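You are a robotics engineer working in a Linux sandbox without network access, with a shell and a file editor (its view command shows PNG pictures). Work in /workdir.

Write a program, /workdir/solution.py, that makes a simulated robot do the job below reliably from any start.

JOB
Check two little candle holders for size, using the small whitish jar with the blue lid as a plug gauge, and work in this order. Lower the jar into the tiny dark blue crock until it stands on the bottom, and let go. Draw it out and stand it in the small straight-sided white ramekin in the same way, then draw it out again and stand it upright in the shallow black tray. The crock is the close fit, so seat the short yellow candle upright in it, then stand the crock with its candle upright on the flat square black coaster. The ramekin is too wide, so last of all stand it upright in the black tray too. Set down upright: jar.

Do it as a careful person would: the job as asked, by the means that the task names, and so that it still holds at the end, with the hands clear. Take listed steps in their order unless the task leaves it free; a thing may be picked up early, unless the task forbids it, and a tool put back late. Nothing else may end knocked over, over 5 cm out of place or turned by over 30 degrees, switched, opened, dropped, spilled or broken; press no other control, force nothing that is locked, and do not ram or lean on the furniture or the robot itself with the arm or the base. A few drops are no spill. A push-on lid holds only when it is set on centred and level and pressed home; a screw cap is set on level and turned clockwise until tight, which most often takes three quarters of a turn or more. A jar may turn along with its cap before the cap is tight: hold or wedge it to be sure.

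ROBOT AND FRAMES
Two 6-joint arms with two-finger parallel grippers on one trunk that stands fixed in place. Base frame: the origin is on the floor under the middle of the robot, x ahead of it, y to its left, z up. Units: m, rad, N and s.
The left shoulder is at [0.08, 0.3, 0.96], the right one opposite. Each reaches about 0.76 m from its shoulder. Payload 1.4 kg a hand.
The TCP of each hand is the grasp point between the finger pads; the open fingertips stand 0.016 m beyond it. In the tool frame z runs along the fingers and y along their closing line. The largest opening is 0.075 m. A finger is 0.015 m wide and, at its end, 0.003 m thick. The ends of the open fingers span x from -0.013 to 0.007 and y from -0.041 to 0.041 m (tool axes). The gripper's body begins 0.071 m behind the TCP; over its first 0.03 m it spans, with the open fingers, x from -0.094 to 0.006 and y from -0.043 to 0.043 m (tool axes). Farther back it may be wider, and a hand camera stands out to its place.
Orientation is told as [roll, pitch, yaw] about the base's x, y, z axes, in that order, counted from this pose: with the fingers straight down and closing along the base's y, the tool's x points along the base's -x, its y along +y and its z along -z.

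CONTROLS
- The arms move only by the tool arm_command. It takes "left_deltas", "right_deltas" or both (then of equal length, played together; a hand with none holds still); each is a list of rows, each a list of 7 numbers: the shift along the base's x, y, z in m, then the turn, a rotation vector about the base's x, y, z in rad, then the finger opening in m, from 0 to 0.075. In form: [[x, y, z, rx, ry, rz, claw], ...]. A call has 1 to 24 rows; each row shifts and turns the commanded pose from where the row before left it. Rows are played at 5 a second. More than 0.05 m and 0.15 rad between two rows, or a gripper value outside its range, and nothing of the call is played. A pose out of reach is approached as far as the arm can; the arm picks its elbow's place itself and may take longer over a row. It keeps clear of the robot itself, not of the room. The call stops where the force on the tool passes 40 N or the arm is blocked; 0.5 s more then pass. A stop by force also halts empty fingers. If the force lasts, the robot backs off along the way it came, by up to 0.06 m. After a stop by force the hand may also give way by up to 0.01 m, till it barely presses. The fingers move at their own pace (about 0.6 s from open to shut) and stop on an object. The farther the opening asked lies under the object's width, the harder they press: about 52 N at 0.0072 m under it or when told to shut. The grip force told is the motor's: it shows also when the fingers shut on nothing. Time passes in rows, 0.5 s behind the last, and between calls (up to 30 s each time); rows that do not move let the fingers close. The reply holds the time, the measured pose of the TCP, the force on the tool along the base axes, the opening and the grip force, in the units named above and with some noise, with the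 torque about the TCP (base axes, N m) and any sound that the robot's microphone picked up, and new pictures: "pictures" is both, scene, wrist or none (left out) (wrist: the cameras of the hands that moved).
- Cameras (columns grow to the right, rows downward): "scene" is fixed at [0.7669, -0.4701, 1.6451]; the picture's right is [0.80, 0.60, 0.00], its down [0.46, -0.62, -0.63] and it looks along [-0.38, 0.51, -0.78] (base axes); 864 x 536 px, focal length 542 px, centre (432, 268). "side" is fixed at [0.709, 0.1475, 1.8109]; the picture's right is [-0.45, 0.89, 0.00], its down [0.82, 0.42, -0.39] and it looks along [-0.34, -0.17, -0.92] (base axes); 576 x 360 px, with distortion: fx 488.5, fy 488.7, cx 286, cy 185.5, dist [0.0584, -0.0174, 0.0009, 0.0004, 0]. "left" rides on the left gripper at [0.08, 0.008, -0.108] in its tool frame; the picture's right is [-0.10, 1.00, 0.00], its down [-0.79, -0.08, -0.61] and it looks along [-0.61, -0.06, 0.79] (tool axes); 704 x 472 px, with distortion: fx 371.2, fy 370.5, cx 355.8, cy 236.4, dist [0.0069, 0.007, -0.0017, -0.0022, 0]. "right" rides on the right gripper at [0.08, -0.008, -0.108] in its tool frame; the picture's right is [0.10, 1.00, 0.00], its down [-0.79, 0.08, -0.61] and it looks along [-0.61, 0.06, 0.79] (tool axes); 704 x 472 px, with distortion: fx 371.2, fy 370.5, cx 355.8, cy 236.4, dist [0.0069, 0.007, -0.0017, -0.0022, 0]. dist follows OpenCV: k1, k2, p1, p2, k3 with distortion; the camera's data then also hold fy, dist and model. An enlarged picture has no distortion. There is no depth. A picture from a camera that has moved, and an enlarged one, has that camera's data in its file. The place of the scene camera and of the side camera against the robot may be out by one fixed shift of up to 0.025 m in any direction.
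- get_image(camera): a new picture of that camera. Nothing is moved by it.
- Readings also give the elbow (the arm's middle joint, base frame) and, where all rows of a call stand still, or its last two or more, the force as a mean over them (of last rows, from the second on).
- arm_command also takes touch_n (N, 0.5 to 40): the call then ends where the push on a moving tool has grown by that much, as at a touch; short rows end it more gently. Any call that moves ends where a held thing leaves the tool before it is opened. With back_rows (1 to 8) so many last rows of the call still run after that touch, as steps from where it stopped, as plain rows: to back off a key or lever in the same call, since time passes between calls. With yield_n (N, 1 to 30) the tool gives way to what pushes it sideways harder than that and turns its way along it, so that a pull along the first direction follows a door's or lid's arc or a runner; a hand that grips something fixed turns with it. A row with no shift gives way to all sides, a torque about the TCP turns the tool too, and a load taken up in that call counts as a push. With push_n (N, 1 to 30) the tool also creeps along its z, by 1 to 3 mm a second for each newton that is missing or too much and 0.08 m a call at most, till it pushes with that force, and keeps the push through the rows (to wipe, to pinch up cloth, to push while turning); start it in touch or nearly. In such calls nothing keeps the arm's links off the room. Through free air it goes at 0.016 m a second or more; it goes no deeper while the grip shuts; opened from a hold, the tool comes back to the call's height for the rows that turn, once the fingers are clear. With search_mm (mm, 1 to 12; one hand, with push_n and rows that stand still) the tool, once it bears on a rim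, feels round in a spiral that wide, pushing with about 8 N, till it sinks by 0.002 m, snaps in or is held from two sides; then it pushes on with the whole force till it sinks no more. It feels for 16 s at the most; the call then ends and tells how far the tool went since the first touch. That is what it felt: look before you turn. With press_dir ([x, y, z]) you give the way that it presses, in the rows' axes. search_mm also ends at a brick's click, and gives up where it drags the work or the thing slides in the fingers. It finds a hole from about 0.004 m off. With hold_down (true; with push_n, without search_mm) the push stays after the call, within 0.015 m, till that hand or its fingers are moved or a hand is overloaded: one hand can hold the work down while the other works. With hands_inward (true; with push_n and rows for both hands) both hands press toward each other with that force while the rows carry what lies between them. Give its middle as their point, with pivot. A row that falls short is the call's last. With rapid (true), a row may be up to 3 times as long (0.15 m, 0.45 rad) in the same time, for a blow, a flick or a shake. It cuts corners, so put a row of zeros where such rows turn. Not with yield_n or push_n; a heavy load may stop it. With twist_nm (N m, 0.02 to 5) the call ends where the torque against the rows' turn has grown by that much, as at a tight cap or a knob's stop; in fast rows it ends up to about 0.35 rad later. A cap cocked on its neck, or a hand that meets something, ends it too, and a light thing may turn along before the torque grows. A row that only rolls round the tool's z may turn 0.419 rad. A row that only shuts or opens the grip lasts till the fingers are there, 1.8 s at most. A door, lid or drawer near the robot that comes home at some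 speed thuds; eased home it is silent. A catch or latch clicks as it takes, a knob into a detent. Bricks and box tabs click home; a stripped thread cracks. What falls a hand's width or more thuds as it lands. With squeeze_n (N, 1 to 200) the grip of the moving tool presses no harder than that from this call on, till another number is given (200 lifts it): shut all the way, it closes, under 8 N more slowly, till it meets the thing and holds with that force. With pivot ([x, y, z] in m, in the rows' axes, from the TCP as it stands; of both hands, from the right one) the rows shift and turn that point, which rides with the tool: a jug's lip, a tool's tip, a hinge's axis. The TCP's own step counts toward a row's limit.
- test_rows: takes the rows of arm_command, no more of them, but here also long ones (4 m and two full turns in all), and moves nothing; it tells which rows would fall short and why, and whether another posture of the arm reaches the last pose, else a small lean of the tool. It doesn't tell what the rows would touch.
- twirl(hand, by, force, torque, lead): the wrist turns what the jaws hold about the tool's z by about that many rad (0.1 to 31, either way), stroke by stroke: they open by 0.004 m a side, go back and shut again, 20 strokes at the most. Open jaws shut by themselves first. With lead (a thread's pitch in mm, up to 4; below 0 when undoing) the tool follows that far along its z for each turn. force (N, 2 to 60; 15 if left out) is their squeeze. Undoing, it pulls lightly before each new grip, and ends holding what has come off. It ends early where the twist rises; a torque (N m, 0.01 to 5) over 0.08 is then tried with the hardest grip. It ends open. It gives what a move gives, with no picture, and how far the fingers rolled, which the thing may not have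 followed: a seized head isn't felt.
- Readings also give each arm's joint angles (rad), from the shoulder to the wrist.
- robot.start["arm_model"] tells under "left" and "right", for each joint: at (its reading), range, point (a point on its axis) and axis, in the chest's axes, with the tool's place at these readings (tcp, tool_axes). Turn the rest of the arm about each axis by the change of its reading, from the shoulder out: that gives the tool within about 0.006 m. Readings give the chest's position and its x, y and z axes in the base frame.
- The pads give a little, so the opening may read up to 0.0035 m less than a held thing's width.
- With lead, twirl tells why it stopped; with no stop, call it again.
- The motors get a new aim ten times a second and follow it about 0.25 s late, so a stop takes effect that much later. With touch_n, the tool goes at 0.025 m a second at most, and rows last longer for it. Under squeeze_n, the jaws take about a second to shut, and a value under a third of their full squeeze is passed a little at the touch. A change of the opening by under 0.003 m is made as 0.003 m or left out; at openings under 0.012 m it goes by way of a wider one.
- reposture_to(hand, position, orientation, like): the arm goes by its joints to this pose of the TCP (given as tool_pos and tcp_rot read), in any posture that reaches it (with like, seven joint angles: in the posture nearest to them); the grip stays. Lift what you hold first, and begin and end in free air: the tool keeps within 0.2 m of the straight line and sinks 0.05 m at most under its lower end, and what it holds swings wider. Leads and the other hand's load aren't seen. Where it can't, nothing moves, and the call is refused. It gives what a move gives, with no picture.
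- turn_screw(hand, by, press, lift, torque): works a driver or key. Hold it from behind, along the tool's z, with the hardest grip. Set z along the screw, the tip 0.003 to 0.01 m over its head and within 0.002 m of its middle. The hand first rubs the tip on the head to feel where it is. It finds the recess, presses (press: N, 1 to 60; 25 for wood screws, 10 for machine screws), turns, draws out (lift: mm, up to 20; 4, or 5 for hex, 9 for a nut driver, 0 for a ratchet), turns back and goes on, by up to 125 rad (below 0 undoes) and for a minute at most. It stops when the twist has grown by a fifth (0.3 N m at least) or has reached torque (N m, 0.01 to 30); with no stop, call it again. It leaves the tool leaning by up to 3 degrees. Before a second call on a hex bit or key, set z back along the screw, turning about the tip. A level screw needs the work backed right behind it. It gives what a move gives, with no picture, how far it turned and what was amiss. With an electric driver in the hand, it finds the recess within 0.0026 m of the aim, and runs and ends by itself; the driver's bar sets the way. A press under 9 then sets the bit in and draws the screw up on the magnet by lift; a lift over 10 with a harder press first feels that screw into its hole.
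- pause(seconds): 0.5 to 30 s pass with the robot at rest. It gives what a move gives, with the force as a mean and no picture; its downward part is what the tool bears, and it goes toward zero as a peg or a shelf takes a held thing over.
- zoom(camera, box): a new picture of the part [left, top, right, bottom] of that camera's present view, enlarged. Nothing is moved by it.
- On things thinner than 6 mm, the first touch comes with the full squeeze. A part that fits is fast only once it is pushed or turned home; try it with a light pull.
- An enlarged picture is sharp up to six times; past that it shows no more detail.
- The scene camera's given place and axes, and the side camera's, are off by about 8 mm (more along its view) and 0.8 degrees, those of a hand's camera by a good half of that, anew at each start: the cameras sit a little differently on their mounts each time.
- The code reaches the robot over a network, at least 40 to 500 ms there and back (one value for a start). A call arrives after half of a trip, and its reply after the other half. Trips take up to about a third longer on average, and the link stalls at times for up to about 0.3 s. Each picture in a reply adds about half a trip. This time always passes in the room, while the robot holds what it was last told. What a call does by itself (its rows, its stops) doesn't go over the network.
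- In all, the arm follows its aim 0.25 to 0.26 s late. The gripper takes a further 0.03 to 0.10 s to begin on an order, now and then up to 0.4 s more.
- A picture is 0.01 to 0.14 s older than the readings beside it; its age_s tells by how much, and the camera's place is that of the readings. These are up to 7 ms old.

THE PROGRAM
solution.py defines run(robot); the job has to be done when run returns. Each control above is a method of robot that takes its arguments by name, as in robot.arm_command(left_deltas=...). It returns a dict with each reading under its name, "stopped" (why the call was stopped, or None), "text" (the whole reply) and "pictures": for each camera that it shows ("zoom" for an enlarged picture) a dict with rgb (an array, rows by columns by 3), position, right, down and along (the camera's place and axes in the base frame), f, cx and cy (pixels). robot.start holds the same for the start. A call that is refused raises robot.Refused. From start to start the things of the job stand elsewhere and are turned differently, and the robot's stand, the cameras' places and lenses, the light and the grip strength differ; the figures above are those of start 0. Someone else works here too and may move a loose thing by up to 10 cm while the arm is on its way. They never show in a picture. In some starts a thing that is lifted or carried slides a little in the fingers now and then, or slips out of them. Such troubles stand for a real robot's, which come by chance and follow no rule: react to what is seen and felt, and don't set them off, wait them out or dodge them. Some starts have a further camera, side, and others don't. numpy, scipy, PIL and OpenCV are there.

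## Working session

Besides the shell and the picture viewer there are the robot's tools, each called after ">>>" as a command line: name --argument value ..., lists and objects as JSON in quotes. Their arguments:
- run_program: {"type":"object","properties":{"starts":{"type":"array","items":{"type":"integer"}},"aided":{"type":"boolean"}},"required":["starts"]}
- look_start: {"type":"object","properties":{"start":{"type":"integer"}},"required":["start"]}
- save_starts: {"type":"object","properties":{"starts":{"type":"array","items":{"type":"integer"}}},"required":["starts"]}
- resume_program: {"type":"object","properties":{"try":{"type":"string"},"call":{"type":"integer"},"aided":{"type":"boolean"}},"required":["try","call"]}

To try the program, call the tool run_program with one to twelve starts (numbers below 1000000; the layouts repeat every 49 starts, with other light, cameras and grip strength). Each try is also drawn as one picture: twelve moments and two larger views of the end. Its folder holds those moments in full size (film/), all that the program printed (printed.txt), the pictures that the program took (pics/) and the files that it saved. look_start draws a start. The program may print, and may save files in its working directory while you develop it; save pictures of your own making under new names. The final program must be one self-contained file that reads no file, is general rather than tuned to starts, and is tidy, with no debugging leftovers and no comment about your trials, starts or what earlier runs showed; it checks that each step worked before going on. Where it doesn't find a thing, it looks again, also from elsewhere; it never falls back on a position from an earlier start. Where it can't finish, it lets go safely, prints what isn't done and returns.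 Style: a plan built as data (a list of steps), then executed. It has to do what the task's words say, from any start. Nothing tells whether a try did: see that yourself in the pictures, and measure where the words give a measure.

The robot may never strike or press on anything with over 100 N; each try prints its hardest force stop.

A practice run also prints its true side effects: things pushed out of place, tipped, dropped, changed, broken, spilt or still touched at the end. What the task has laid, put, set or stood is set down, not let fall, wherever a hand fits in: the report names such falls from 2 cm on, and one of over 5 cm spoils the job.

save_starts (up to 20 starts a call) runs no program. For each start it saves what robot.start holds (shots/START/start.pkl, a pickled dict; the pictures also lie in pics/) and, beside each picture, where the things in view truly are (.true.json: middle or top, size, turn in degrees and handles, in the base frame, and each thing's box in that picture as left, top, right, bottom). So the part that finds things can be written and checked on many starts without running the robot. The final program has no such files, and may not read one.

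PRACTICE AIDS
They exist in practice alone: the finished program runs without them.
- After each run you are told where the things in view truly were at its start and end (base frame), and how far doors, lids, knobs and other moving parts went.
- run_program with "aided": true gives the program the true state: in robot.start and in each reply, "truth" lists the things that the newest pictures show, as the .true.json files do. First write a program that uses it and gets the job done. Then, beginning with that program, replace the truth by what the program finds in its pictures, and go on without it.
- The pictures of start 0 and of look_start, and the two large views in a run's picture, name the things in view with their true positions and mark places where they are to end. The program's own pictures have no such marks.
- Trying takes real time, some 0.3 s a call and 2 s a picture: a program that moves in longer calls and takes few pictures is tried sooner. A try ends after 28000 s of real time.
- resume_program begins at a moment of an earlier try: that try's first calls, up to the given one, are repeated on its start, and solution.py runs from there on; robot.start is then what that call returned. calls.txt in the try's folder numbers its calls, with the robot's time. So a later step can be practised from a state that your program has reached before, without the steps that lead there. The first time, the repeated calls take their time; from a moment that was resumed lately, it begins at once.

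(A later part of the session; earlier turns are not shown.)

```bash
cd /workdir && md5sum solution.py dev/final_v12.py && wc -l solution.py src/*.py && diff -r src dev/src_v12 && echo same && ls runs | tail -15
```

```text
b6ba69dfe218bcb0bca28ce6505f2e5b  solution.py
b6ba69dfe218bcb0bca28ce6505f2e5b  dev/final_v12.py
  1786 solution.py
   237 src/1_shapes.py
   284 src/2_vision.py
   234 src/3_arm.py
   339 src/4_bench.py
   363 src/5_planner.py
   329 src/6_work.py
  3572 total
same
046_start46
046_start47
046_start48
047_start138
047_start139
047_start140
047_start141
047_start142
047_start143
047_start144
047_start145
047_start146
047_start147
047_start148
047_start149
```

```bash
cd /workdir && cat src/5_planner.py
```

```text
# ---------------------------------------------------------------- choosing grips and ways

PINCH = 0.007
FINGERTIP = 0.011
GRIP_HEIGHTS = {'jar': [0.05, 0.063], 'candle': [0.047], 'crock': [0.044, 0.052], 'ramekin': [0.024, 0.03]}
TILTS = np.radians(np.arange(20, 70, 5))
STRETCHED_TILTS = np.radians(np.arange(55, 75, 2.5))
ALL_TILTS = np.radians(np.arange(-140, 150, 10))
HEADINGS = np.radians(np.arange(-180, 180, 10))
FINGER_POINTS = mm([(6, 0, 16), (6, 3, 16), (-8, 3, 16), (6, 5, 3), (-14, 5, 3), (6, 8, -12), (-28, 8, -12),
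                    (6, 15, -30), (6, 0, -30), (-60, 12, -30), (6, 25, -52), (6, 0, -52), (-94, 12, -50)])
BODY_POINTS = mm([(6, y, z) for y in (-60, -40, -20, 0, 20, 40, 60) for z in (-65, -98)]
                 + [(-94, y, z) for y in (-45, -15, 15, 45) for z in (-65, -98)]
                 + [(x, 0, -135) for x in (-80, 5, 25, 45, 65)]
                 + [(-80, 0, -170), (-10, 0, -170), (-10, 0, -210), (-44, 40, -170), (-44, -40, -170)])
CAMERA_POINTS = mm([(x, y, z) for x in (-13, 13) for y in (-13, 13) for z in (2, -26)] + [(0, -13, -12)])
IN_SIGHT, NEAR_BY = (0.06, 0.045), (0.025, 0.015)
UNWORKABLE = 50
DETOUR = 5
Grip = namedtuple('Grip', 'hand seat awkwardness skew', defaults=[0])
Move = namedtuple('Move', 'effort grip name holder spot attitude', defaults=[np.eye(4)])


def seat_for(tilt, height, pinch=PINCH):
    """The pose, in the tool's frame, of a thing that is pinched at this height by fingers tilted from its axis."""
    return inverse(frame(UP * height, turn([0, -tilt, 0]) @ DOWN) @ frame(-UP * pinch))


def stance(place, heading, seat):
    """The tool's pose at which a thing in this seat is at this place, with the hand turned round it to the heading."""
    grip, way = inverse(seat), bearing(place)
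    footing = frame(place[:3, 3]) @ spin(way) @ frame(axes=turn([0, lean(place), 0]))
    return footing @ spin(heading + (way if inverted(place) else -way) - np.arctan2(-grip[0, 1], grip[1, 1])) @ grip


def squared(place, grip):
    """Where a thing is once the fingers have closed on it; closing askew, they turn it square."""
    return twisted(place, [0, 0, 0, 0, 0, grip.skew], apply(inverse(grip.seat), UP * PINCH))


def headings(place):
    return HEADINGS if upright(place) or inverted(place) else HEADINGS + bearing(place)


def stood_off(tools, back, up):
    """The poses raised, and drawn back against the way that the fingers point."""
    ahead = tools[..., :3, 2] * [1, 1, 0]
    return shifted(tools, up * UP - back * ahead / np.maximum(np.linalg.norm(ahead, axis=-1, keepdims=True), 0.34))


def strain(room, plenty):
    """The cost of having so little room; it is prohibitive where there is none."""
    return 6 * ramp(room, plenty, 0) ** 2 + (room < 0.002) * (UNWORKABLE - 1000 * room)


def cheapest(moves):
    return min(moves, key=lambda move: move.effort, default=Move(np.inf, None, None, None, None))


def workable(grips, *costs):
    """The grips for which one of the costs is bearable, with those costs."""
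    useful = np.flatnonzero(np.min(costs, 0) < UNWORKABLE)
    return [grips[k] for k in useful], *(cost[useful] for cost in costs)


class Planner:
    def __init__(self, bench, hands):
        self.bench, self.hands = bench, hands
        self.table_spots, self.whim, self.random = None, 0, np.random.default_rng(0)

    def clearance(self, tools, points, apart_from, floor=TABLE):
        """How near the points, given in the tool's frame, come to the table, the arms' feet or the things."""
        points = apply(tools, points).astype(np.float32)
        gaps = points[..., 2] - floor
        for hand in self.hands:
            gaps = np.minimum(gaps, np.linalg.norm((points - hand.base)[..., :2], axis=-1) - 0.06)
        for name, place in self.bench.places.items():
            if name not in apart_from:
                gaps = np.minimum(gaps, SHAPES[name].distance(apply(inverse(place), points)))
        return gaps.min(-1)

    @staticmethod
    def body(hand):
        return np.r_[BODY_POINTS, apply(hand.mount, CAMERA_POINTS)]

    def efforts(self, hand, name, place, seat, depth, moved=(), slack=0):
        """For each heading, the cost of taking the thing from this place, or of setting it down there."""
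        group, holder = list(self.bench.group(name)) + list(moved), self.bench.holder(name, place)
        tools = stance(place, headings(place), seat)
        offsets = (0, 0), (0, depth + 0.014), NEAR_BY, (0.06, depth + 0.03)
        tools = np.array([stood_off(tools, *offset) for offset in offsets])
        joints = hand.posture(hand.as_read(tools, 1))
        cost = strain(joints.spare.min(0) + slack, 0.03)
        cost += (joints.angles[0, :, 4] - np.pi / 2) ** 2 + 0.3 * joints.angles[0, :, 5] ** 2
        near = cost < max(2 * UNWORKABLE, cost.min() + 1)
        fingers = self.clearance(tools[:, near], np.concatenate(both_fingers(FINGER_POINTS, OPEN)),
                                 group + [holder] if holder in SNUG and upright(place) else group)
        body = self.clearance(tools[:, near], self.body(hand), group)
        cost[near] += strain(fingers.min(0) + slack, 0.012) + strain(body.min(0) + slack - 0.003, 0.022)
        cost[~near] += 2 * UNWORKABLE
        return cost

    def heading(self, hand, name, place, seat, former=None):
        """The best heading for taking or leaving the thing there; it keeps close to the former one, if any.

        The move has been chosen by now, so it may go on with a little less room than a plan asks for.
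        """
        choices = headings(place)
        bias = self.whim * self.random.uniform(size=len(choices))
        if former is not None:
            bias = 400 * (1 - np.cos(choices - former))
        for slack in 0, 0.003:
            cost = self.efforts(hand, name, place, seat, self.bench.depth(name, place), slack=slack) + bias
            if cost.min() < UNWORKABLE:
                return choices[cost.argmin()]
        raise Setback(f'the {hand.side} hand has no room to work with the {name} there')

    def grips(self, name, holders=()):
        """The ways to hold the thing above the rims of the holders, its present one first.

        After setbacks, `whim` varies which is preferred.
        """
        rim = max([SHAPES[holder].depth for holder in holders if holder in SNUG], default=0)
        if name in self.bench.places and not upright(self.bench.places[name]):
            return self.toppled_grips(name, rim)
        heights = [height for height in GRIP_HEIGHTS[name] if height - FINGERTIP > rim] or GRIP_HEIGHTS[name][-1:]
        seats = [(seat_for(tilt, height), ((tilt - 0.5) / 0.45) ** 2 + 1.5 * ramp(tilt, 1, 1.15) + 1.5 * rank)
                 for tilt in TILTS for rank, height in enumerate(heights)]
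        if name in SNUG:
            seats += [(seat_for(tilt, heights[-1] + 0.003, PINCH + 0.004), 8) for tilt in STRETCHED_TILTS]
        present = [Grip(hand, hand.load[name], 0) for hand in self.hands if hand.held == name]
        return present + [Grip(hand, seat, awkwardness + self.whim * self.random.uniform())
                          for hand in self.hands for seat, awkwardness in seats]

    def toppled_grips(self, name, rim):
        """The ways to hold a toppled thing; if it lies flat, they include those that reach it by an end or askew."""
        shape = SHAPES[name]

        def all_round(height, awkwardness, skew=0):
            return [Grip(hand, seat_for(tilt, height), awkwardness + self.whim * self.random.uniform(), skew)
                    for hand in self.hands for tilt in ALL_TILTS]

        grips = all_round(min((0.8 if rim else 0.65) * shape.height, GRIP_HEIGHTS[name][0]), 1)
        if not rim and abs(self.bench.places[name][2, 2]) < 0.2 and self.taking(name, grips).min() > 2 * DETOUR:
            skew = (OPEN / 2 - shape.rim) / 0.04
            others = [grip for share in (0.3, 0.7) for side in (-1, 0, 1)
                      for grip in all_round(share * shape.height, 10 + 5 * abs(side), side * skew)]
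            grips += workable(others, self.taking(name, others))[0]
        return grips

    def costs(self, name, place, grips, depth=None, moved=()):
        depth = self.bench.depth(name, place) if depth is None else depth
        return np.array([self.efforts(hand, name, place, seat, depth, moved).min() + awkwardness / 2
                         for hand, seat, awkwardness, _ in grips])

    def taking(self, name, grips):
        """For each grip, the cost of picking the thing up."""
        return np.array([self.costs(name, squared(self.bench.places[name], grip), [grip])[0] for grip in grips])

    def goal(self, holder, spot):
        """The place at a spot on the floor of a holder, or of the table."""
        position = apply(self.bench.places[holder], spot) if holder else spot
        return frame([*position[:2], self.bench.level(holder)])

    def room_at(self, name, holder, spot):
        """How far the thing would stand from all the others."""
        centre = self.goal(holder, spot)[:3, 3] + UP * 0.004
        apart = [holder, *self.bench.group(name), *(YAWS if holder in SNUG else ())]
        gaps = [SHAPES[other].off_axis(apply(inverse(there), centre)) - SHAPES[other].rim
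                for other, there in self.bench.places.items() if other not in apart]
        return min(gaps, default=1) - SHAPES[name].radius

    def find_table_spots(self, view):
        """Notes the spots, among the things and just short of them, where the picture shows only the table or them.

        Short of the things the table may end, so there the picture has to be as light as it is between them.
        """
        places, back = self.bench.places, inverse(self.bench.camera)
        items = [(SHAPES[name], back @ place) for name, place in places.items()]
        grid = np.mgrid[AREA[0]:AREA[1]:0.025, AREA[2]:AREA[3]:0.025, TABLE:1].reshape(3, -1).T
        patch = np.mgrid[-0.045:0.046:0.01, -0.045:0.046:0.01, 0:1].reshape(3, -1).T

        def insets(short):
            hull = cv2.convexHull(np.float32([place[:2, 3] - [x, 0] for place in places.values() for x in (0, short)]))
            return np.array([cv2.pointPolygonTest(hull, tuple(spot[:2]), True) for spot in grid])

        def colours(points):
            points = apply(back, points)
            return view.colours(view.pixels(points[uncovered(points, items, None)]))

        usual, near = np.median(colours(grid[insets(0) > -0.02])[:, 0]), insets(0.1) > 0
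        self.table_spots = []
        for spot, inset in zip(grid[near], insets(0)[near]):
            lab = colours(patch + spot)
            likeness, light = view.likeness(lab), lab[:, 0] / usual
            bare = (ramp(likeness[BLUE], 0.3, 0) * ramp(light, 0.45, 0.6) if inset > 0.01
                    else likeness[WOOD] * ramp(light, 0.68, 0.82))
            if len(lab) > 10 and bare.mean() > 0.88:
                self.table_spots.append(spot)

    def spots(self, name, holder):
        """The spots where the thing may be stood on the holder, or on the table among the other things."""
        if holder == 'tray':
            spots = [np.array([x, y, 0]) for x in (-0.065, -0.045, 0, 0.045, 0.065) for y in (-0.012, 0, 0.012)]
            spots = [spot for spot in spots if SHAPES[holder].inset(spot) > SHAPES[name].radius + 0.012]
        else:
            spots = [np.zeros(3)] if holder else self.table_spots
        return [spot for spot in spots if self.room_at(name, holder, spot) > (0.004 if holder else 0.025)]

    def giving(self, name, holder, spot, grips):
        """For each grip, the cost of setting the thing down at a spot."""
        cost = self.costs(name, self.goal(holder, spot), grips) + strain(self.room_at(name, holder, spot), 0.025)
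        if not holder and name in self.bench.places:
            cost += 3 * np.linalg.norm(self.bench.places[name][:3, 3] - spot)
        return cost

    def crowding(self, step, spot):
        """The cost of setting down the thing that comes later, with this step's thing standing at the spot."""
        if not step.leave_room_for:
            return 0
        later, before = step.leave_room_for, dict(self.bench.places)
        self.bench.places[step.thing] = self.goal(step.onto, spot)
        grips = [Grip(hand, seat_for(0.75, GRIP_HEIGHTS[later][0]), 0) for hand in self.hands]
        costs = [self.giving(later, step.onto, other, grips).min() for other in self.spots(later, step.onto)]
        self.bench.places = before
        return min(costs + [10])

    def next_move(self, step):
        """The best move toward the end of a step; if none is workable, one that takes a neighbour out of the way."""
        move = cheapest(self.moves(step, self.spots(step.thing, step.onto)))
        if move.effort > UNWORKABLE and step.thing in self.bench.places and all(hand.looks for hand in self.hands):
            return next((move for move in self.clearings(step) if move.effort < UNWORKABLE), move)
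        return move

    def moves(self, step, spots):
        """The move straight to one of the spots and, if that is hard, those that first bring a thing within reach."""
        name, holder, places = step.thing, step.onto, self.bench.places
        if not spots:
            return
        held = name not in places
        grips = self.grips(name, [holder] if held else [holder, self.bench.holder(name, places[name])])
        take = np.r_[0, np.full(len(grips) - 1, np.inf)] if held else self.taking(name, grips)
        give = np.array([self.giving(name, holder, spot, grips) + self.crowding(step, spot) for spot in spots])
        at, grip = np.unravel_index((take + give).argmin(), give.shape)
        effort = take[grip] + give[at, grip]
        yield Move(effort, grips[grip], name, holder, spots[at])
        if holder and effort > DETOUR + 3:
            yield from self.handovers(name, grips, take, give.min(0))
        if holder in SNUG and effort > DETOUR + 3 and not held:
            yield from self.fetchings(name, holder, grips, take)
        if not holder and effort > 3 * DETOUR and self.bench.unsteady(name):
            yield from self.turnings(name, grips, take, give.min(0))

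    def handovers(self, name, grips, take, give):
        """Moves that stand the thing on the table, from where it can go on in another grip or hand."""
        grips, take, give = workable(grips, take, give)
        for spot in self.spots(name, None) if grips else ():
            there = self.giving(name, None, spot, grips)
            effort = DETOUR + (take + there).min() + (there + give).min()
            yield Move(effort, grips[(take + there).argmin()], name, None, spot)

    def fetchings(self, name, holder, grips, take):
        """Moves that stand the holder where the thing is easier to put in."""
        shape, holds = SHAPES[holder], self.grips(holder)
        holds, fetch = workable(holds, self.taking(holder, holds))
        grips, take = workable(grips, take)
        for spot in self.spots(holder, None) if grips and holds else ():
            bring = fetch + self.giving(holder, None, spot, holds)
            floor = shifted(self.goal(None, spot), UP * shape.floor)
            after = take + self.costs(name, floor, grips, shape.depth, [holder])
            yield Move(DETOUR + bring.min() + after.min(), holds[bring.argmin()], holder, None, spot)

    def turnings(self, name, grips, take, give):
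        """Moves that lay a toppled thing down elsewhere, turned so that it can then be stood up."""
        grips, take, give = workable(grips, take, give)
        spots = self.spots(name, None)
        for spot in spots[::len(spots) // 16 + 1] if grips else ():
            for attitude in SHAPES[name].toppled(12):
                there = self.costs(name, self.goal(None, spot) @ attitude, grips)
                effort = 2 * DETOUR + (take + there).min() + (there + give).min()
                yield Move(effort, grips[(take + there).argmin()], name, None, spot, attitude)

    def clearings(self, step):
        """Moves that take a thing near those of the step farther away; the nearest one comes first."""
        bench, involved = self.bench, [self.bench.carrier(name) for name in step[:2] if name]
        centres = np.array([apply(bench.places[name], SHAPES[name].middle) for name in involved])

        def distance(point):
            return np.linalg.norm((centres - point)[:, :2], axis=1).min()

        loose = {name: distance(place[:3, 3]) for name, place in bench.places.items()
                 if name in GRIP_HEIGHTS and name not in involved and not bench.holder(name, place)}
        for name in sorted(loose, key=loose.get):
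            if loose[name] < 0.13:
                spots = [spot for spot in self.spots(name, None) if distance(spot) > 0.14]
                yield cheapest(self.moves(Step(name, None), spots))

    def hull(self, hand):
        """Points on the hand and its load, in the tool's frame."""
        rings = [apply(seat, SHAPES[name].grid[1:-1:2, ::3].reshape(-1, 3)) for name, seat in hand.load.items()]
        return np.concatenate([self.body(hand), *both_fingers(FINGER_POINTS, hand.opening), *rings])

    def exposure(self, hand, tools):
        """The cost of having the load high up, or away from where the table is known to be, in case it falls."""
        if not hand.load:
            return 0
        feet = (tools @ hand.load[hand.held])[..., :3, 3]
        known = np.array([*self.table_spots, *(place[:3, 3] for place in self.bench.places.values())])
        astray = np.linalg.norm(feet[..., None, :2] - known[:, :2], axis=-1).min(-1)
        return 8 * (feet[..., 2] - TABLE) + 4 * ramp(astray, 0.025, 0.06)

    def outlook(self, hand, tool, holder):
        """The shift from a pose just above a holder to one where the hand's camera sees it past the load."""
        aside = tool[:3, 1]
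        shifts = np.array([back * unit(np.cross(UP, aside)) + side * aside + up * UP for up in (0.012, 0.03)
                           for back in (0.03, 0.06, 0.09, 0.12) for side in (0, -0.03, 0.03, -0.06, 0.06)])
        tools = shifted(tool, np.multiply.outer([1, 0.75, 0.5], shifts))
        cost = (strain(self.clearance(tools, self.hull(hand), [holder]).min(0), 0.02)
                + strain(hand.posture(hand.as_read(tools, 1)).spare.min(0), 0.02)
                + self.exposure(hand, tools[0]) + 10 * np.linalg.norm(shifts, axis=1))
        for k, back in enumerate(inverse(tools[0] @ hand.mount) if holder else ()):
            names = [holder, *self.bench.places.keys() - {holder}]
            items = ([(SHAPES[name], back @ self.bench.places[name]) for name in names]
                     + [(SHAPES[name], inverse(hand.mount) @ seat) for name, seat in hand.load.items()])
            cost[k] += 8 * ramp(share_shown(hand.last_view, items, 0), 0.7, 0.1) ** 2
        return shifts[cost.argmin()]

    def route(self, hand, end):
        """Poses from where the hand is to the end that keep it and its load clear of everything."""
        start, t = hand.pose, np.linspace(0, 1, 21)[1:]
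        straight = twisted(start, np.outer(t, twist_between(start, end)))
        straight = min((twisted(straight, np.outer(t, [0, 0, 0, 0, 0, extra])) for extra in (0, 2 * np.pi, -2 * np.pi)),
                       key=lambda tools: np.abs(hand.posture(tools).angles[:, 5]).max())
        if hand.posture(hand.as_read(straight, 1)).spare.min() < 0:
            straight = hand.by_joints(start, end, t)
        bumps = np.array([np.interp(t, [0, 0.2, 0.5, 0.8, 1], np.eye(5)[k]) for k in (1, 2, 3)]).T
        points, margin = self.hull(hand), 0.03 if hand.looks else 0.06

        def ways(offsets):
            twists = np.zeros((len(offsets), len(t), 6))
            twists[..., [0, 1, 2, 5]] = bumps @ offsets
            return twisted(straight, twists)

        def cost(tools):
            steps = np.diff(tools[..., :3, 3], axis=1, prepend=np.tile(start[:3, 3], (len(tools), 1, 1)))
            lengths = np.linalg.norm(steps, axis=-1)
            risk = (strain(self.clearance(tools, points, (), TABLE + 0.012 * (not hand.load)), margin)
                    + strain(hand.posture(hand.as_read(tools, 1)).spare, 0.02) + self.exposure(hand, tools))
            return (risk * (0.01 + lengths)).sum(1) + 0.3 * lengths.sum(1) + 2 * (lengths ** 2).sum(1)

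        best, spread = np.zeros((3, 4)), np.array([0.04, 0.04, 0.04, 0.15])
        pull = np.r_[unit((hand.base - start[:3, 3] / 2 - end[:3, 3] / 2) * [1, 1, 0]), 0]
        tries = np.array([np.tile(pull * back + [0, 0, up, 0], (3, 1))
                          for back in np.arange(-0.04, 0.2, 0.04) for up in np.arange(-0.02, 0.15, 0.02)])
        for shrink in np.geomspace(1, 0.1, 9):
            best = tries[cost(ways(tries)).argmin()]
            tries = np.r_[best[None], best + self.random.normal(size=(50, 3, 4)) * spread * shrink]
        tools = ways(best[None])[0]
        if self.clearance(tools[1:-1], points, ()).min() < 0:
            raise Setback(f'the {hand.side} hand finds no clear way')
        return tools
```

```bash
cd /workdir && cat src/6_work.py && cat dev/dw.py && ls runs/047_start140 runs/047_start140/looks | head -80
```

```text
# ---------------------------------------------------------------- doing the job

PARKING_TURNS = np.radians([70, 35, 0, 100])
WIDTHS = {'jar': (0.04, 0.044), 'candle': (0.037, 0.042), 'crock': (0.052, 0.058), 'ramekin': (0.065, 0.0735)}
ROUNDS, ATTEMPTS = 50, 13


class Worker:
    def __init__(self, robot):
        self.robot, self.hands = robot, [Hand(robot, side) for side in ('left', 'right')]
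        self.bench = Bench(robot, self.hands)
        self.planner, self.made = Planner(self.bench, self.hands), set()
        self.bench.watch(self.bench.first_view, self.bench.camera, SURE)

    def hand_with(self, name):
        return next((hand for hand in self.hands if name in hand.load), None)

    # ---- getting about

    @staticmethod
    def aloft(hand, heading, distance, height, tilt=0.5):
        position = [*hand.base[:2] + distance * np.array([np.cos(heading), np.sin(heading)]), TABLE + height]
        return stance(frame(position), heading, seat_for(tilt, 0))

    def parking(self, hand, choice):
        """A pose out of the way, over the table if the hand is loaded; the first choice hides least of the things."""
        eye, places = self.bench.camera[:3, 3], [place[:3, 3] for place in self.bench.places.values()]
        rays = unit(np.array([[0.5, 0, TABLE]] + places) - eye)
        if hand.load:
            poses = [stance(frame(spot + UP * 0.045), np.arctan2(*(spot - hand.base)[1::-1]), hand.load[hand.held])
                     for spot in self.planner.spots(hand.held, None)]
            poses = [pose for pose in poses if hand.posture(pose).spare > 0.02
                     and self.planner.clearance(pose, self.planner.body(hand), ()) > 0.02] or [hand.pose]
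        else:
            poses = [self.aloft(hand, angle * np.sign(hand.base[1]), 0.25, 0.17) for angle in PARKING_TURNS]

        def hiding(tool):
            misses = np.linalg.norm(np.cross(hand.limbs(tool)[:, None] - eye, rays), axis=-1).min(0)
            return ramp(misses, 0.16, 0.04).sum()

        return sorted(poses, key=hiding)[choice * len(poses) // len(PARKING_TURNS)]

    def travel(self, hand, end):
        for _ in range(2):
            if hand.follow(self.planner.route(hand, end)):
                return
        raise Setback(f'the {hand.side} hand was stopped on its way')

    def park(self, hand, choice=0):
        if hand.parked != choice:
            self.travel(hand, self.parking(hand, choice))
            hand.parked = choice

    def make_way_for(self, hand):
        self.park(next(other for other in self.hands if other is not hand))

    def get_ready(self):
        """Lifts the hands over the table's edge and maps the table."""
        for hand in self.hands:
            hand.follow([shifted(hand.pose, UP * max(TABLE + 0.11 - hand.pose[2, 3], 0)), self.parking(hand, 0)])
            hand.parked = 0
        self.bench.places.clear()
        self.survey()
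        view = self.bench.scene_view()
        self.bench.level_camera(view)
        self.planner.find_table_spots(view)

    def viewpoints(self):
        """Pictures of the table with their cameras' poses: past the arms in several postures, then from the hands."""
        for choice in range(3):
            for hand in self.hands:
                with suppress(Setback):
                    self.park(hand, choice)
            yield self.bench.scene_view(), self.bench.camera
        for hand in self.hands:
            self.park(hand)
        for hand in [hand for hand in self.hands if not hand.load]:
            for heading in np.radians([20, -15, -50]) * np.sign(hand.base[1]):
                with suppress(Setback):
                    self.travel(hand, self.aloft(hand, heading, 0.28, 0.15, tilt=0.25))
                yield hand.view(), hand.pose @ hand.mount
            self.park(hand)

    def survey(self):
        """Finds every thing that is not in a hand; for what stays hidden, looks again from elsewhere.

        A loaded hand has to stay over the table, so then only what has gone astray is insisted on.
        """
        missing = [name for name in SURE if not self.hand_with(name)]
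        for view, camera in self.viewpoints():
            missing = self.bench.watch(view, camera, missing, anywhere=True)
            if any(hand.load for hand in self.hands):
                missing = [name for name in missing if name in self.bench.refuted]
            if not missing:
                return
        for name in missing:
            if name not in self.bench.refuted:
                raise self.bench.missed(name)

    def take_bearings(self, hand, name):
        """A first look from well above the things, to learn how far the hand's readings are out."""
        self.make_way_for(hand)
        x, y = self.bench.places[name][:2, 3] - hand.base[:2]
        heading = np.arctan2(y, x) + 0.08 * self.planner.whim * self.planner.random.uniform(-1, 1)
        self.travel(hand, self.aloft(hand, heading, np.clip(np.hypot(x, y) - 0.15, 0.25, 0.42), 0.14))
        self.bench.watch(self.bench.scene_view(), self.bench.camera, list(self.bench.places))
        self.bench.look(hand, None)

    def arrive(self, hand, tool, name):
        """Goes to a pose near the named thing, and makes sure that the thing is still there."""
        bench = self.bench
        expected = bench.places.get(name)
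        self.travel(hand, tool)
        bench.watch(bench.scene_view(), bench.camera, list(bench.places))
        if name and np.linalg.norm((bench.places[name] - expected)[:2, 3]) > 0.02:
            raise Setback(f'the {name} has been moved')
        bench.look(hand, name)

    # ---- taking and setting down

    def pick_up(self, name, grip):
        bench, planner, hand, seat = self.bench, self.planner, grip.hand, grip.seat
        heading = planner.heading(hand, name, squared(bench.places[name], grip), seat)

        def short_of_it(back, up):
            place = squared(bench.places[name], grip)
            return stood_off(stance(place, planner.heading(hand, name, place, seat, heading), seat), back, up)

        self.arrive(hand, short_of_it(*IN_SIGHT), name)
        hand.go(short_of_it(*NEAR_BY))
        bench.look(hand, name, close=True)
        hand.go(short_of_it(0, 0), within=0.002)
        (narrowest, widest), up = WIDTHS[name], 0
        for tries_left in 3, 2, 1, 0:
            bench.look(hand, name, close=True)
            hand.go(short_of_it(0, up), within=0.001)
            hand.grip(0)
            if narrowest - 0.003 * (not tries_left) < hand.opening < widest:
                break
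            if not tries_left or hand.opening < EMPTY:
                raise Setback(f'the fingers did not close on the {name}')
            up += 0.002 if hand.opening >= widest else -0.002
            hand.grip(OPEN)
        group, seat = bench.group(name), inverse(hand.pose) @ squared(bench.places[name], grip)
        seat[1, 3] -= apply(seat, UP * GRIP_HEIGHTS[name][0])[1]
        hand.load = {other: seat @ offset for other, offset in group.items()}
        for other in group:
            del bench.places[other]
        self.draw_out(hand)

    def drop_to_rest(self, hand):
        """The shift that brings the load down onto what is under it."""
        place = hand.pose @ hand.load[hand.held]
        return (self.bench.rested(hand.held, place) - place)[:3, 3]

    def draw_out(self, hand):
        """Lifts the load straight up until it is clear of what it was in or on."""
        name, start = hand.held, hand.pose
        rise = self.drop_to_rest(hand)[2] + self.bench.depth(name, start @ hand.load[name]) + 0.018
        for _ in range(10):
            risen = hand.pose[2, 3] - start[2, 3]
            if risen > rise - 0.003:
                return
            hand.follow([shifted(start, UP * min(risen + 0.015, rise + 0.002))], stride=0.012)
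        raise Setback(f'the {name} does not come free')

    def set_down(self, hand, move):
        bench, planner, name, holder = self.bench, self.planner, hand.held, move.holder

        def goal():
            return planner.goal(holder, move.spot) @ move.attitude

        heading, depth = planner.heading(hand, name, goal(), hand.load[name]), bench.depth(name, goal())

        def above_it(up):
            return shifted(stance(goal(), heading, hand.load[name]), UP * up)

        outlook = planner.outlook(hand, above_it(depth + 0.013), holder)
        self.arrive(hand, shifted(above_it(depth + 0.013), outlook), holder)
        hand.go(shifted(above_it(depth + 0.011), 0.45 * outlook))
        bench.look(hand, holder, close=True)
        for up in (depth + 0.005, depth - 0.012) if holder in SNUG else (0.012,):
            hand.go(above_it(up), touch_n=TOUCH)
            bench.look(hand, holder, close=True)
        fingertips = apply(above_it(0), FINGER_POINTS)[:, 2].min()
        drop = max(bench.level(holder) + depth + 0.001 - fingertips, 0) if holder in SNUG else 0
        if holder == 'crock':
            hand.go(above_it(0.022), within=0.002, touch_n=TOUCH)
        if drop > 0.003:
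            hand.go(above_it(drop), within=0.002, touch_n=TOUCH)
        else:
            hand.follow([above_it(0.005)], stride=0.004, touch_n=TOUCH)
            hand.lower_onto(goal()[2, 3] + drop)
        self.let_go(hand)
        bench.look(hand, name, loose=True, close=True)
        place, rested = bench.places[name], bench.rested(name, bench.places[name])
        if bench.holder(name, place) != holder or not alike(place, goal()) or abs((place - rested)[2, 3]) > 0.006:
            raise bench.missed(name)
        bench.put(bench.group(name), rested)
        for other in bench.group(name) if holder else ():
            bench.refuted.pop(other, None)

    def let_go(self, hand):
        """Opens the fingers and draws them back; what they held is taken to be under them."""
        start, name, load, hand.load = hand.pose, hand.held, hand.load, {}
        if load:
            group = {other: inverse(load[name]) @ seat for other, seat in load.items()}
            self.bench.put(group, self.bench.rested(name, start @ load[name]))
        hand.grip(OPEN)
        if not hand.follow([stood_off(start, 0.01, 0.02), stood_off(start, *IN_SIGHT)], stride=0.012):
            hand.rear()

    def get_rid(self, hand):
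        """Frees the hand without a look; a load that it still has is first lowered onto the table by touch."""
        with suppress(Setback):
            if hand.laden:
                self.draw_out(hand)
                self.park(hand)
                hand.follow([shifted(hand.pose, self.drop_to_rest(hand))], stride=0.005, touch_n=TOUCH)
        self.bench.refuted.update({name: [] for name in hand.load})
        self.let_go(hand)

    # ---- the steps

    def errand(self, step, put_aside):
        """The step itself, or what has to be stood on the table first: a thing in hand, or one that has toppled."""
        for hand in self.hands:
            if hand.load and (put_aside or hand.held != step.thing):
                return Step(hand.held, None)
        for name in step.onto, step.thing:
            if name in self.bench.places and not upright(self.bench.places[name]):
                return Step(name, None)
        return step

    def choose_move(self, step):
        """The next move. What a hand can reach is known only from its bearings, so they are taken where they matter."""
        while True:
            move = self.planner.next_move(step)
            hard = move.effort > DETOUR and not any(hand.load for hand in self.hands)
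            unsure = [hand for hand in self.hands if not hand.looks and (hard or move.grip and hand is move.grip.hand)]
            if not unsure:
                break
            self.take_bearings(unsure[0], step.thing)
        if move.effort > UNWORKABLE:
            raise Setback(f'no hand can move the {step.thing}')
        return move

    def carry_out(self, step, put_aside):
        """Makes moves until the step is done."""
        for _ in range(7):
            if self.holds_good(step) and SHAPES[step.thing].height < SHAPES[step.onto].depth:
                return
            move = self.choose_move(self.errand(step, put_aside))
            hand = move.grip.hand
            self.make_way_for(hand)
            if not hand.load:
                self.pick_up(move.name, move.grip)
            self.set_down(hand, move)
            if move.holder:
                return
            if self.bench.unsteady(move.name) and upright(move.attitude):
                self.survey()
        raise Setback(f'the {step.thing} gets no nearer to the {step.onto}')

    def holds_good(self, step):
        """Whether the step's thing stands upright where the step puts it."""
        if self.hand_with(step.thing):
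            return step.onto in self.hand_with(step.thing).load
        place = self.bench.places.get(step.thing)
        return place is not None and upright(place) and self.bench.holder(step.thing, place) == step.onto

    def pending(self, plan):
        """The steps not yet made, after those whose result has to last but has come undone."""
        lasting = {step.thing: step for step in plan}.values()
        return [step for step in plan if step not in self.made or (step in lasting and not self.holds_good(step))]

    def recover(self, failures):
        """Gets the hands clear, with what they still hold, and maps the table afresh."""
        for hand in self.hands:
            if hand.laden and failures % 4:
                self.draw_out(hand)
            elif hand.load or hand.order != OPEN or self.planner.clearance(hand.pose, FINGER_POINTS, ()) < 0.02:
                self.get_rid(hand)
            if failures % 3 == 0 and not hand.load:
                hand.forget_bearings()
        self.survey()

    def work(self, plan):
        """Goes through the plan, and checks at its end that all of it still holds; returns what is not done."""
        failures = 0
        for _ in range(ROUNDS):
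            self.planner.whim, self.bench.leniency = np.clip(failures - 1, 0, 6), min(0.03 * failures, 0.18)
            try:
                if self.planner.table_spots is None:
                    self.get_ready()
                elif failures:
                    self.recover(failures)
                elif not self.pending(plan):
                    self.survey()
                if not self.pending(plan):
                    break
                step = self.pending(plan)[0]
                self.carry_out(step, put_aside=failures % 3 == 0)
                self.made.add(step)
                failures = 0
            except (Setback, self.robot.Refused) as trouble:
                print(f'Setback: {trouble}.')
                failures += 1
                if failures == ATTEMPTS:
                    break
        return self.pending(plan)

    def stand_down(self):
        """Sets down whatever is still in a hand, and gets the hands clear."""
        for hand in self.hands:
            with suppress(Setback, self.robot.Refused):
                if hand.load or hand.order != OPEN:
                    self.get_rid(hand)
                self.park(hand)


def run(robot):
    worker = Worker(robot)
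    undone = worker.work(PLAN)
    worker.stand_down()
    for step in undone:
        print(f'Not done: standing the {step.thing} in or on the {step.onto}.')
from lib import *
import sys,types
def restore_w(f):
    b,pic,blocked,camera,names,k,truth,calls=pickle.load(open(f,'rb'))
    B=Bench.__new__(Bench); B.__dict__.update(pickle.loads(b)); B.hands=[]
    v=View(pic); v.blocked=blocked
    B.first_view=View(pickle.load(open(f.split('looks/')[0]+'moves.pkl','rb'))['pictures']['scene']); B.last_view=v if np.allclose(camera,B.camera) else B.first_view
    return B,v,pic,camera,names,k,truth,calls
if __name__=='__main__':
    B,v,pic,camera,names,k,truth,calls=restore_w(sys.argv[1])
    for n in B.places:
        it=[(SHAPES[q],inverse(camera)@p) for q,p in B.places.items()]
        q,f=B.examine(v,camera,B.group(n),B.places[n]); print(n,'old',np.round(match(v,it,list(B.places).index(n)),2),'examined %.2f'%q,np.round(twist_between(B.places[n],f)*1000))
    a=draw(v,pic['rgb'],[(SHAPES[q],inverse(camera)@p) for q,p in B.places.items()])
    print(B.watch(v,camera,names,**k))
    b=draw(v,pic['rgb'],[(SHAPES[q],inverse(camera)@p) for q,p in B.places.items()])
    cv2.imwrite('/tmp/d.png',np.hstack([a,b]))
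runs/047_start140:
calls.txt
dbg.txt
film
film.png
looks
moves.pkl
pics
printed.txt
solution.py

runs/047_start140/looks:
001.jpg
001.pkl
002.jpg
002.pkl
003.jpg
003.pkl
004.jpg
004.pkl
005.jpg
005.pkl
006.jpg
006.pkl
007.jpg
007.pkl
008.jpg
008.pkl
009.jpg
009.pkl
010.jpg
010.pkl
011.jpg
011.pkl
012.jpg
012.pkl
013.jpg
013.pkl
014.jpg
014.pkl
015.jpg
015.pkl
016.jpg
016.pkl
017.jpg
017.pkl
018.jpg
018.pkl
019.jpg
019.pkl
020.jpg
020.pkl
021.jpg
021.pkl
022.jpg
022.pkl
023.jpg
023.pkl
024.jpg
024.pkl
025.jpg
025.pkl
026.jpg
026.pkl
027.jpg
027.pkl
028.jpg
028.pkl
029.jpg
029.pkl
030.jpg
030.pkl
031.jpg
031.pkl
032.jpg
032.pkl
033.jpg
033.pkl
034.jpg
034.pkl
```

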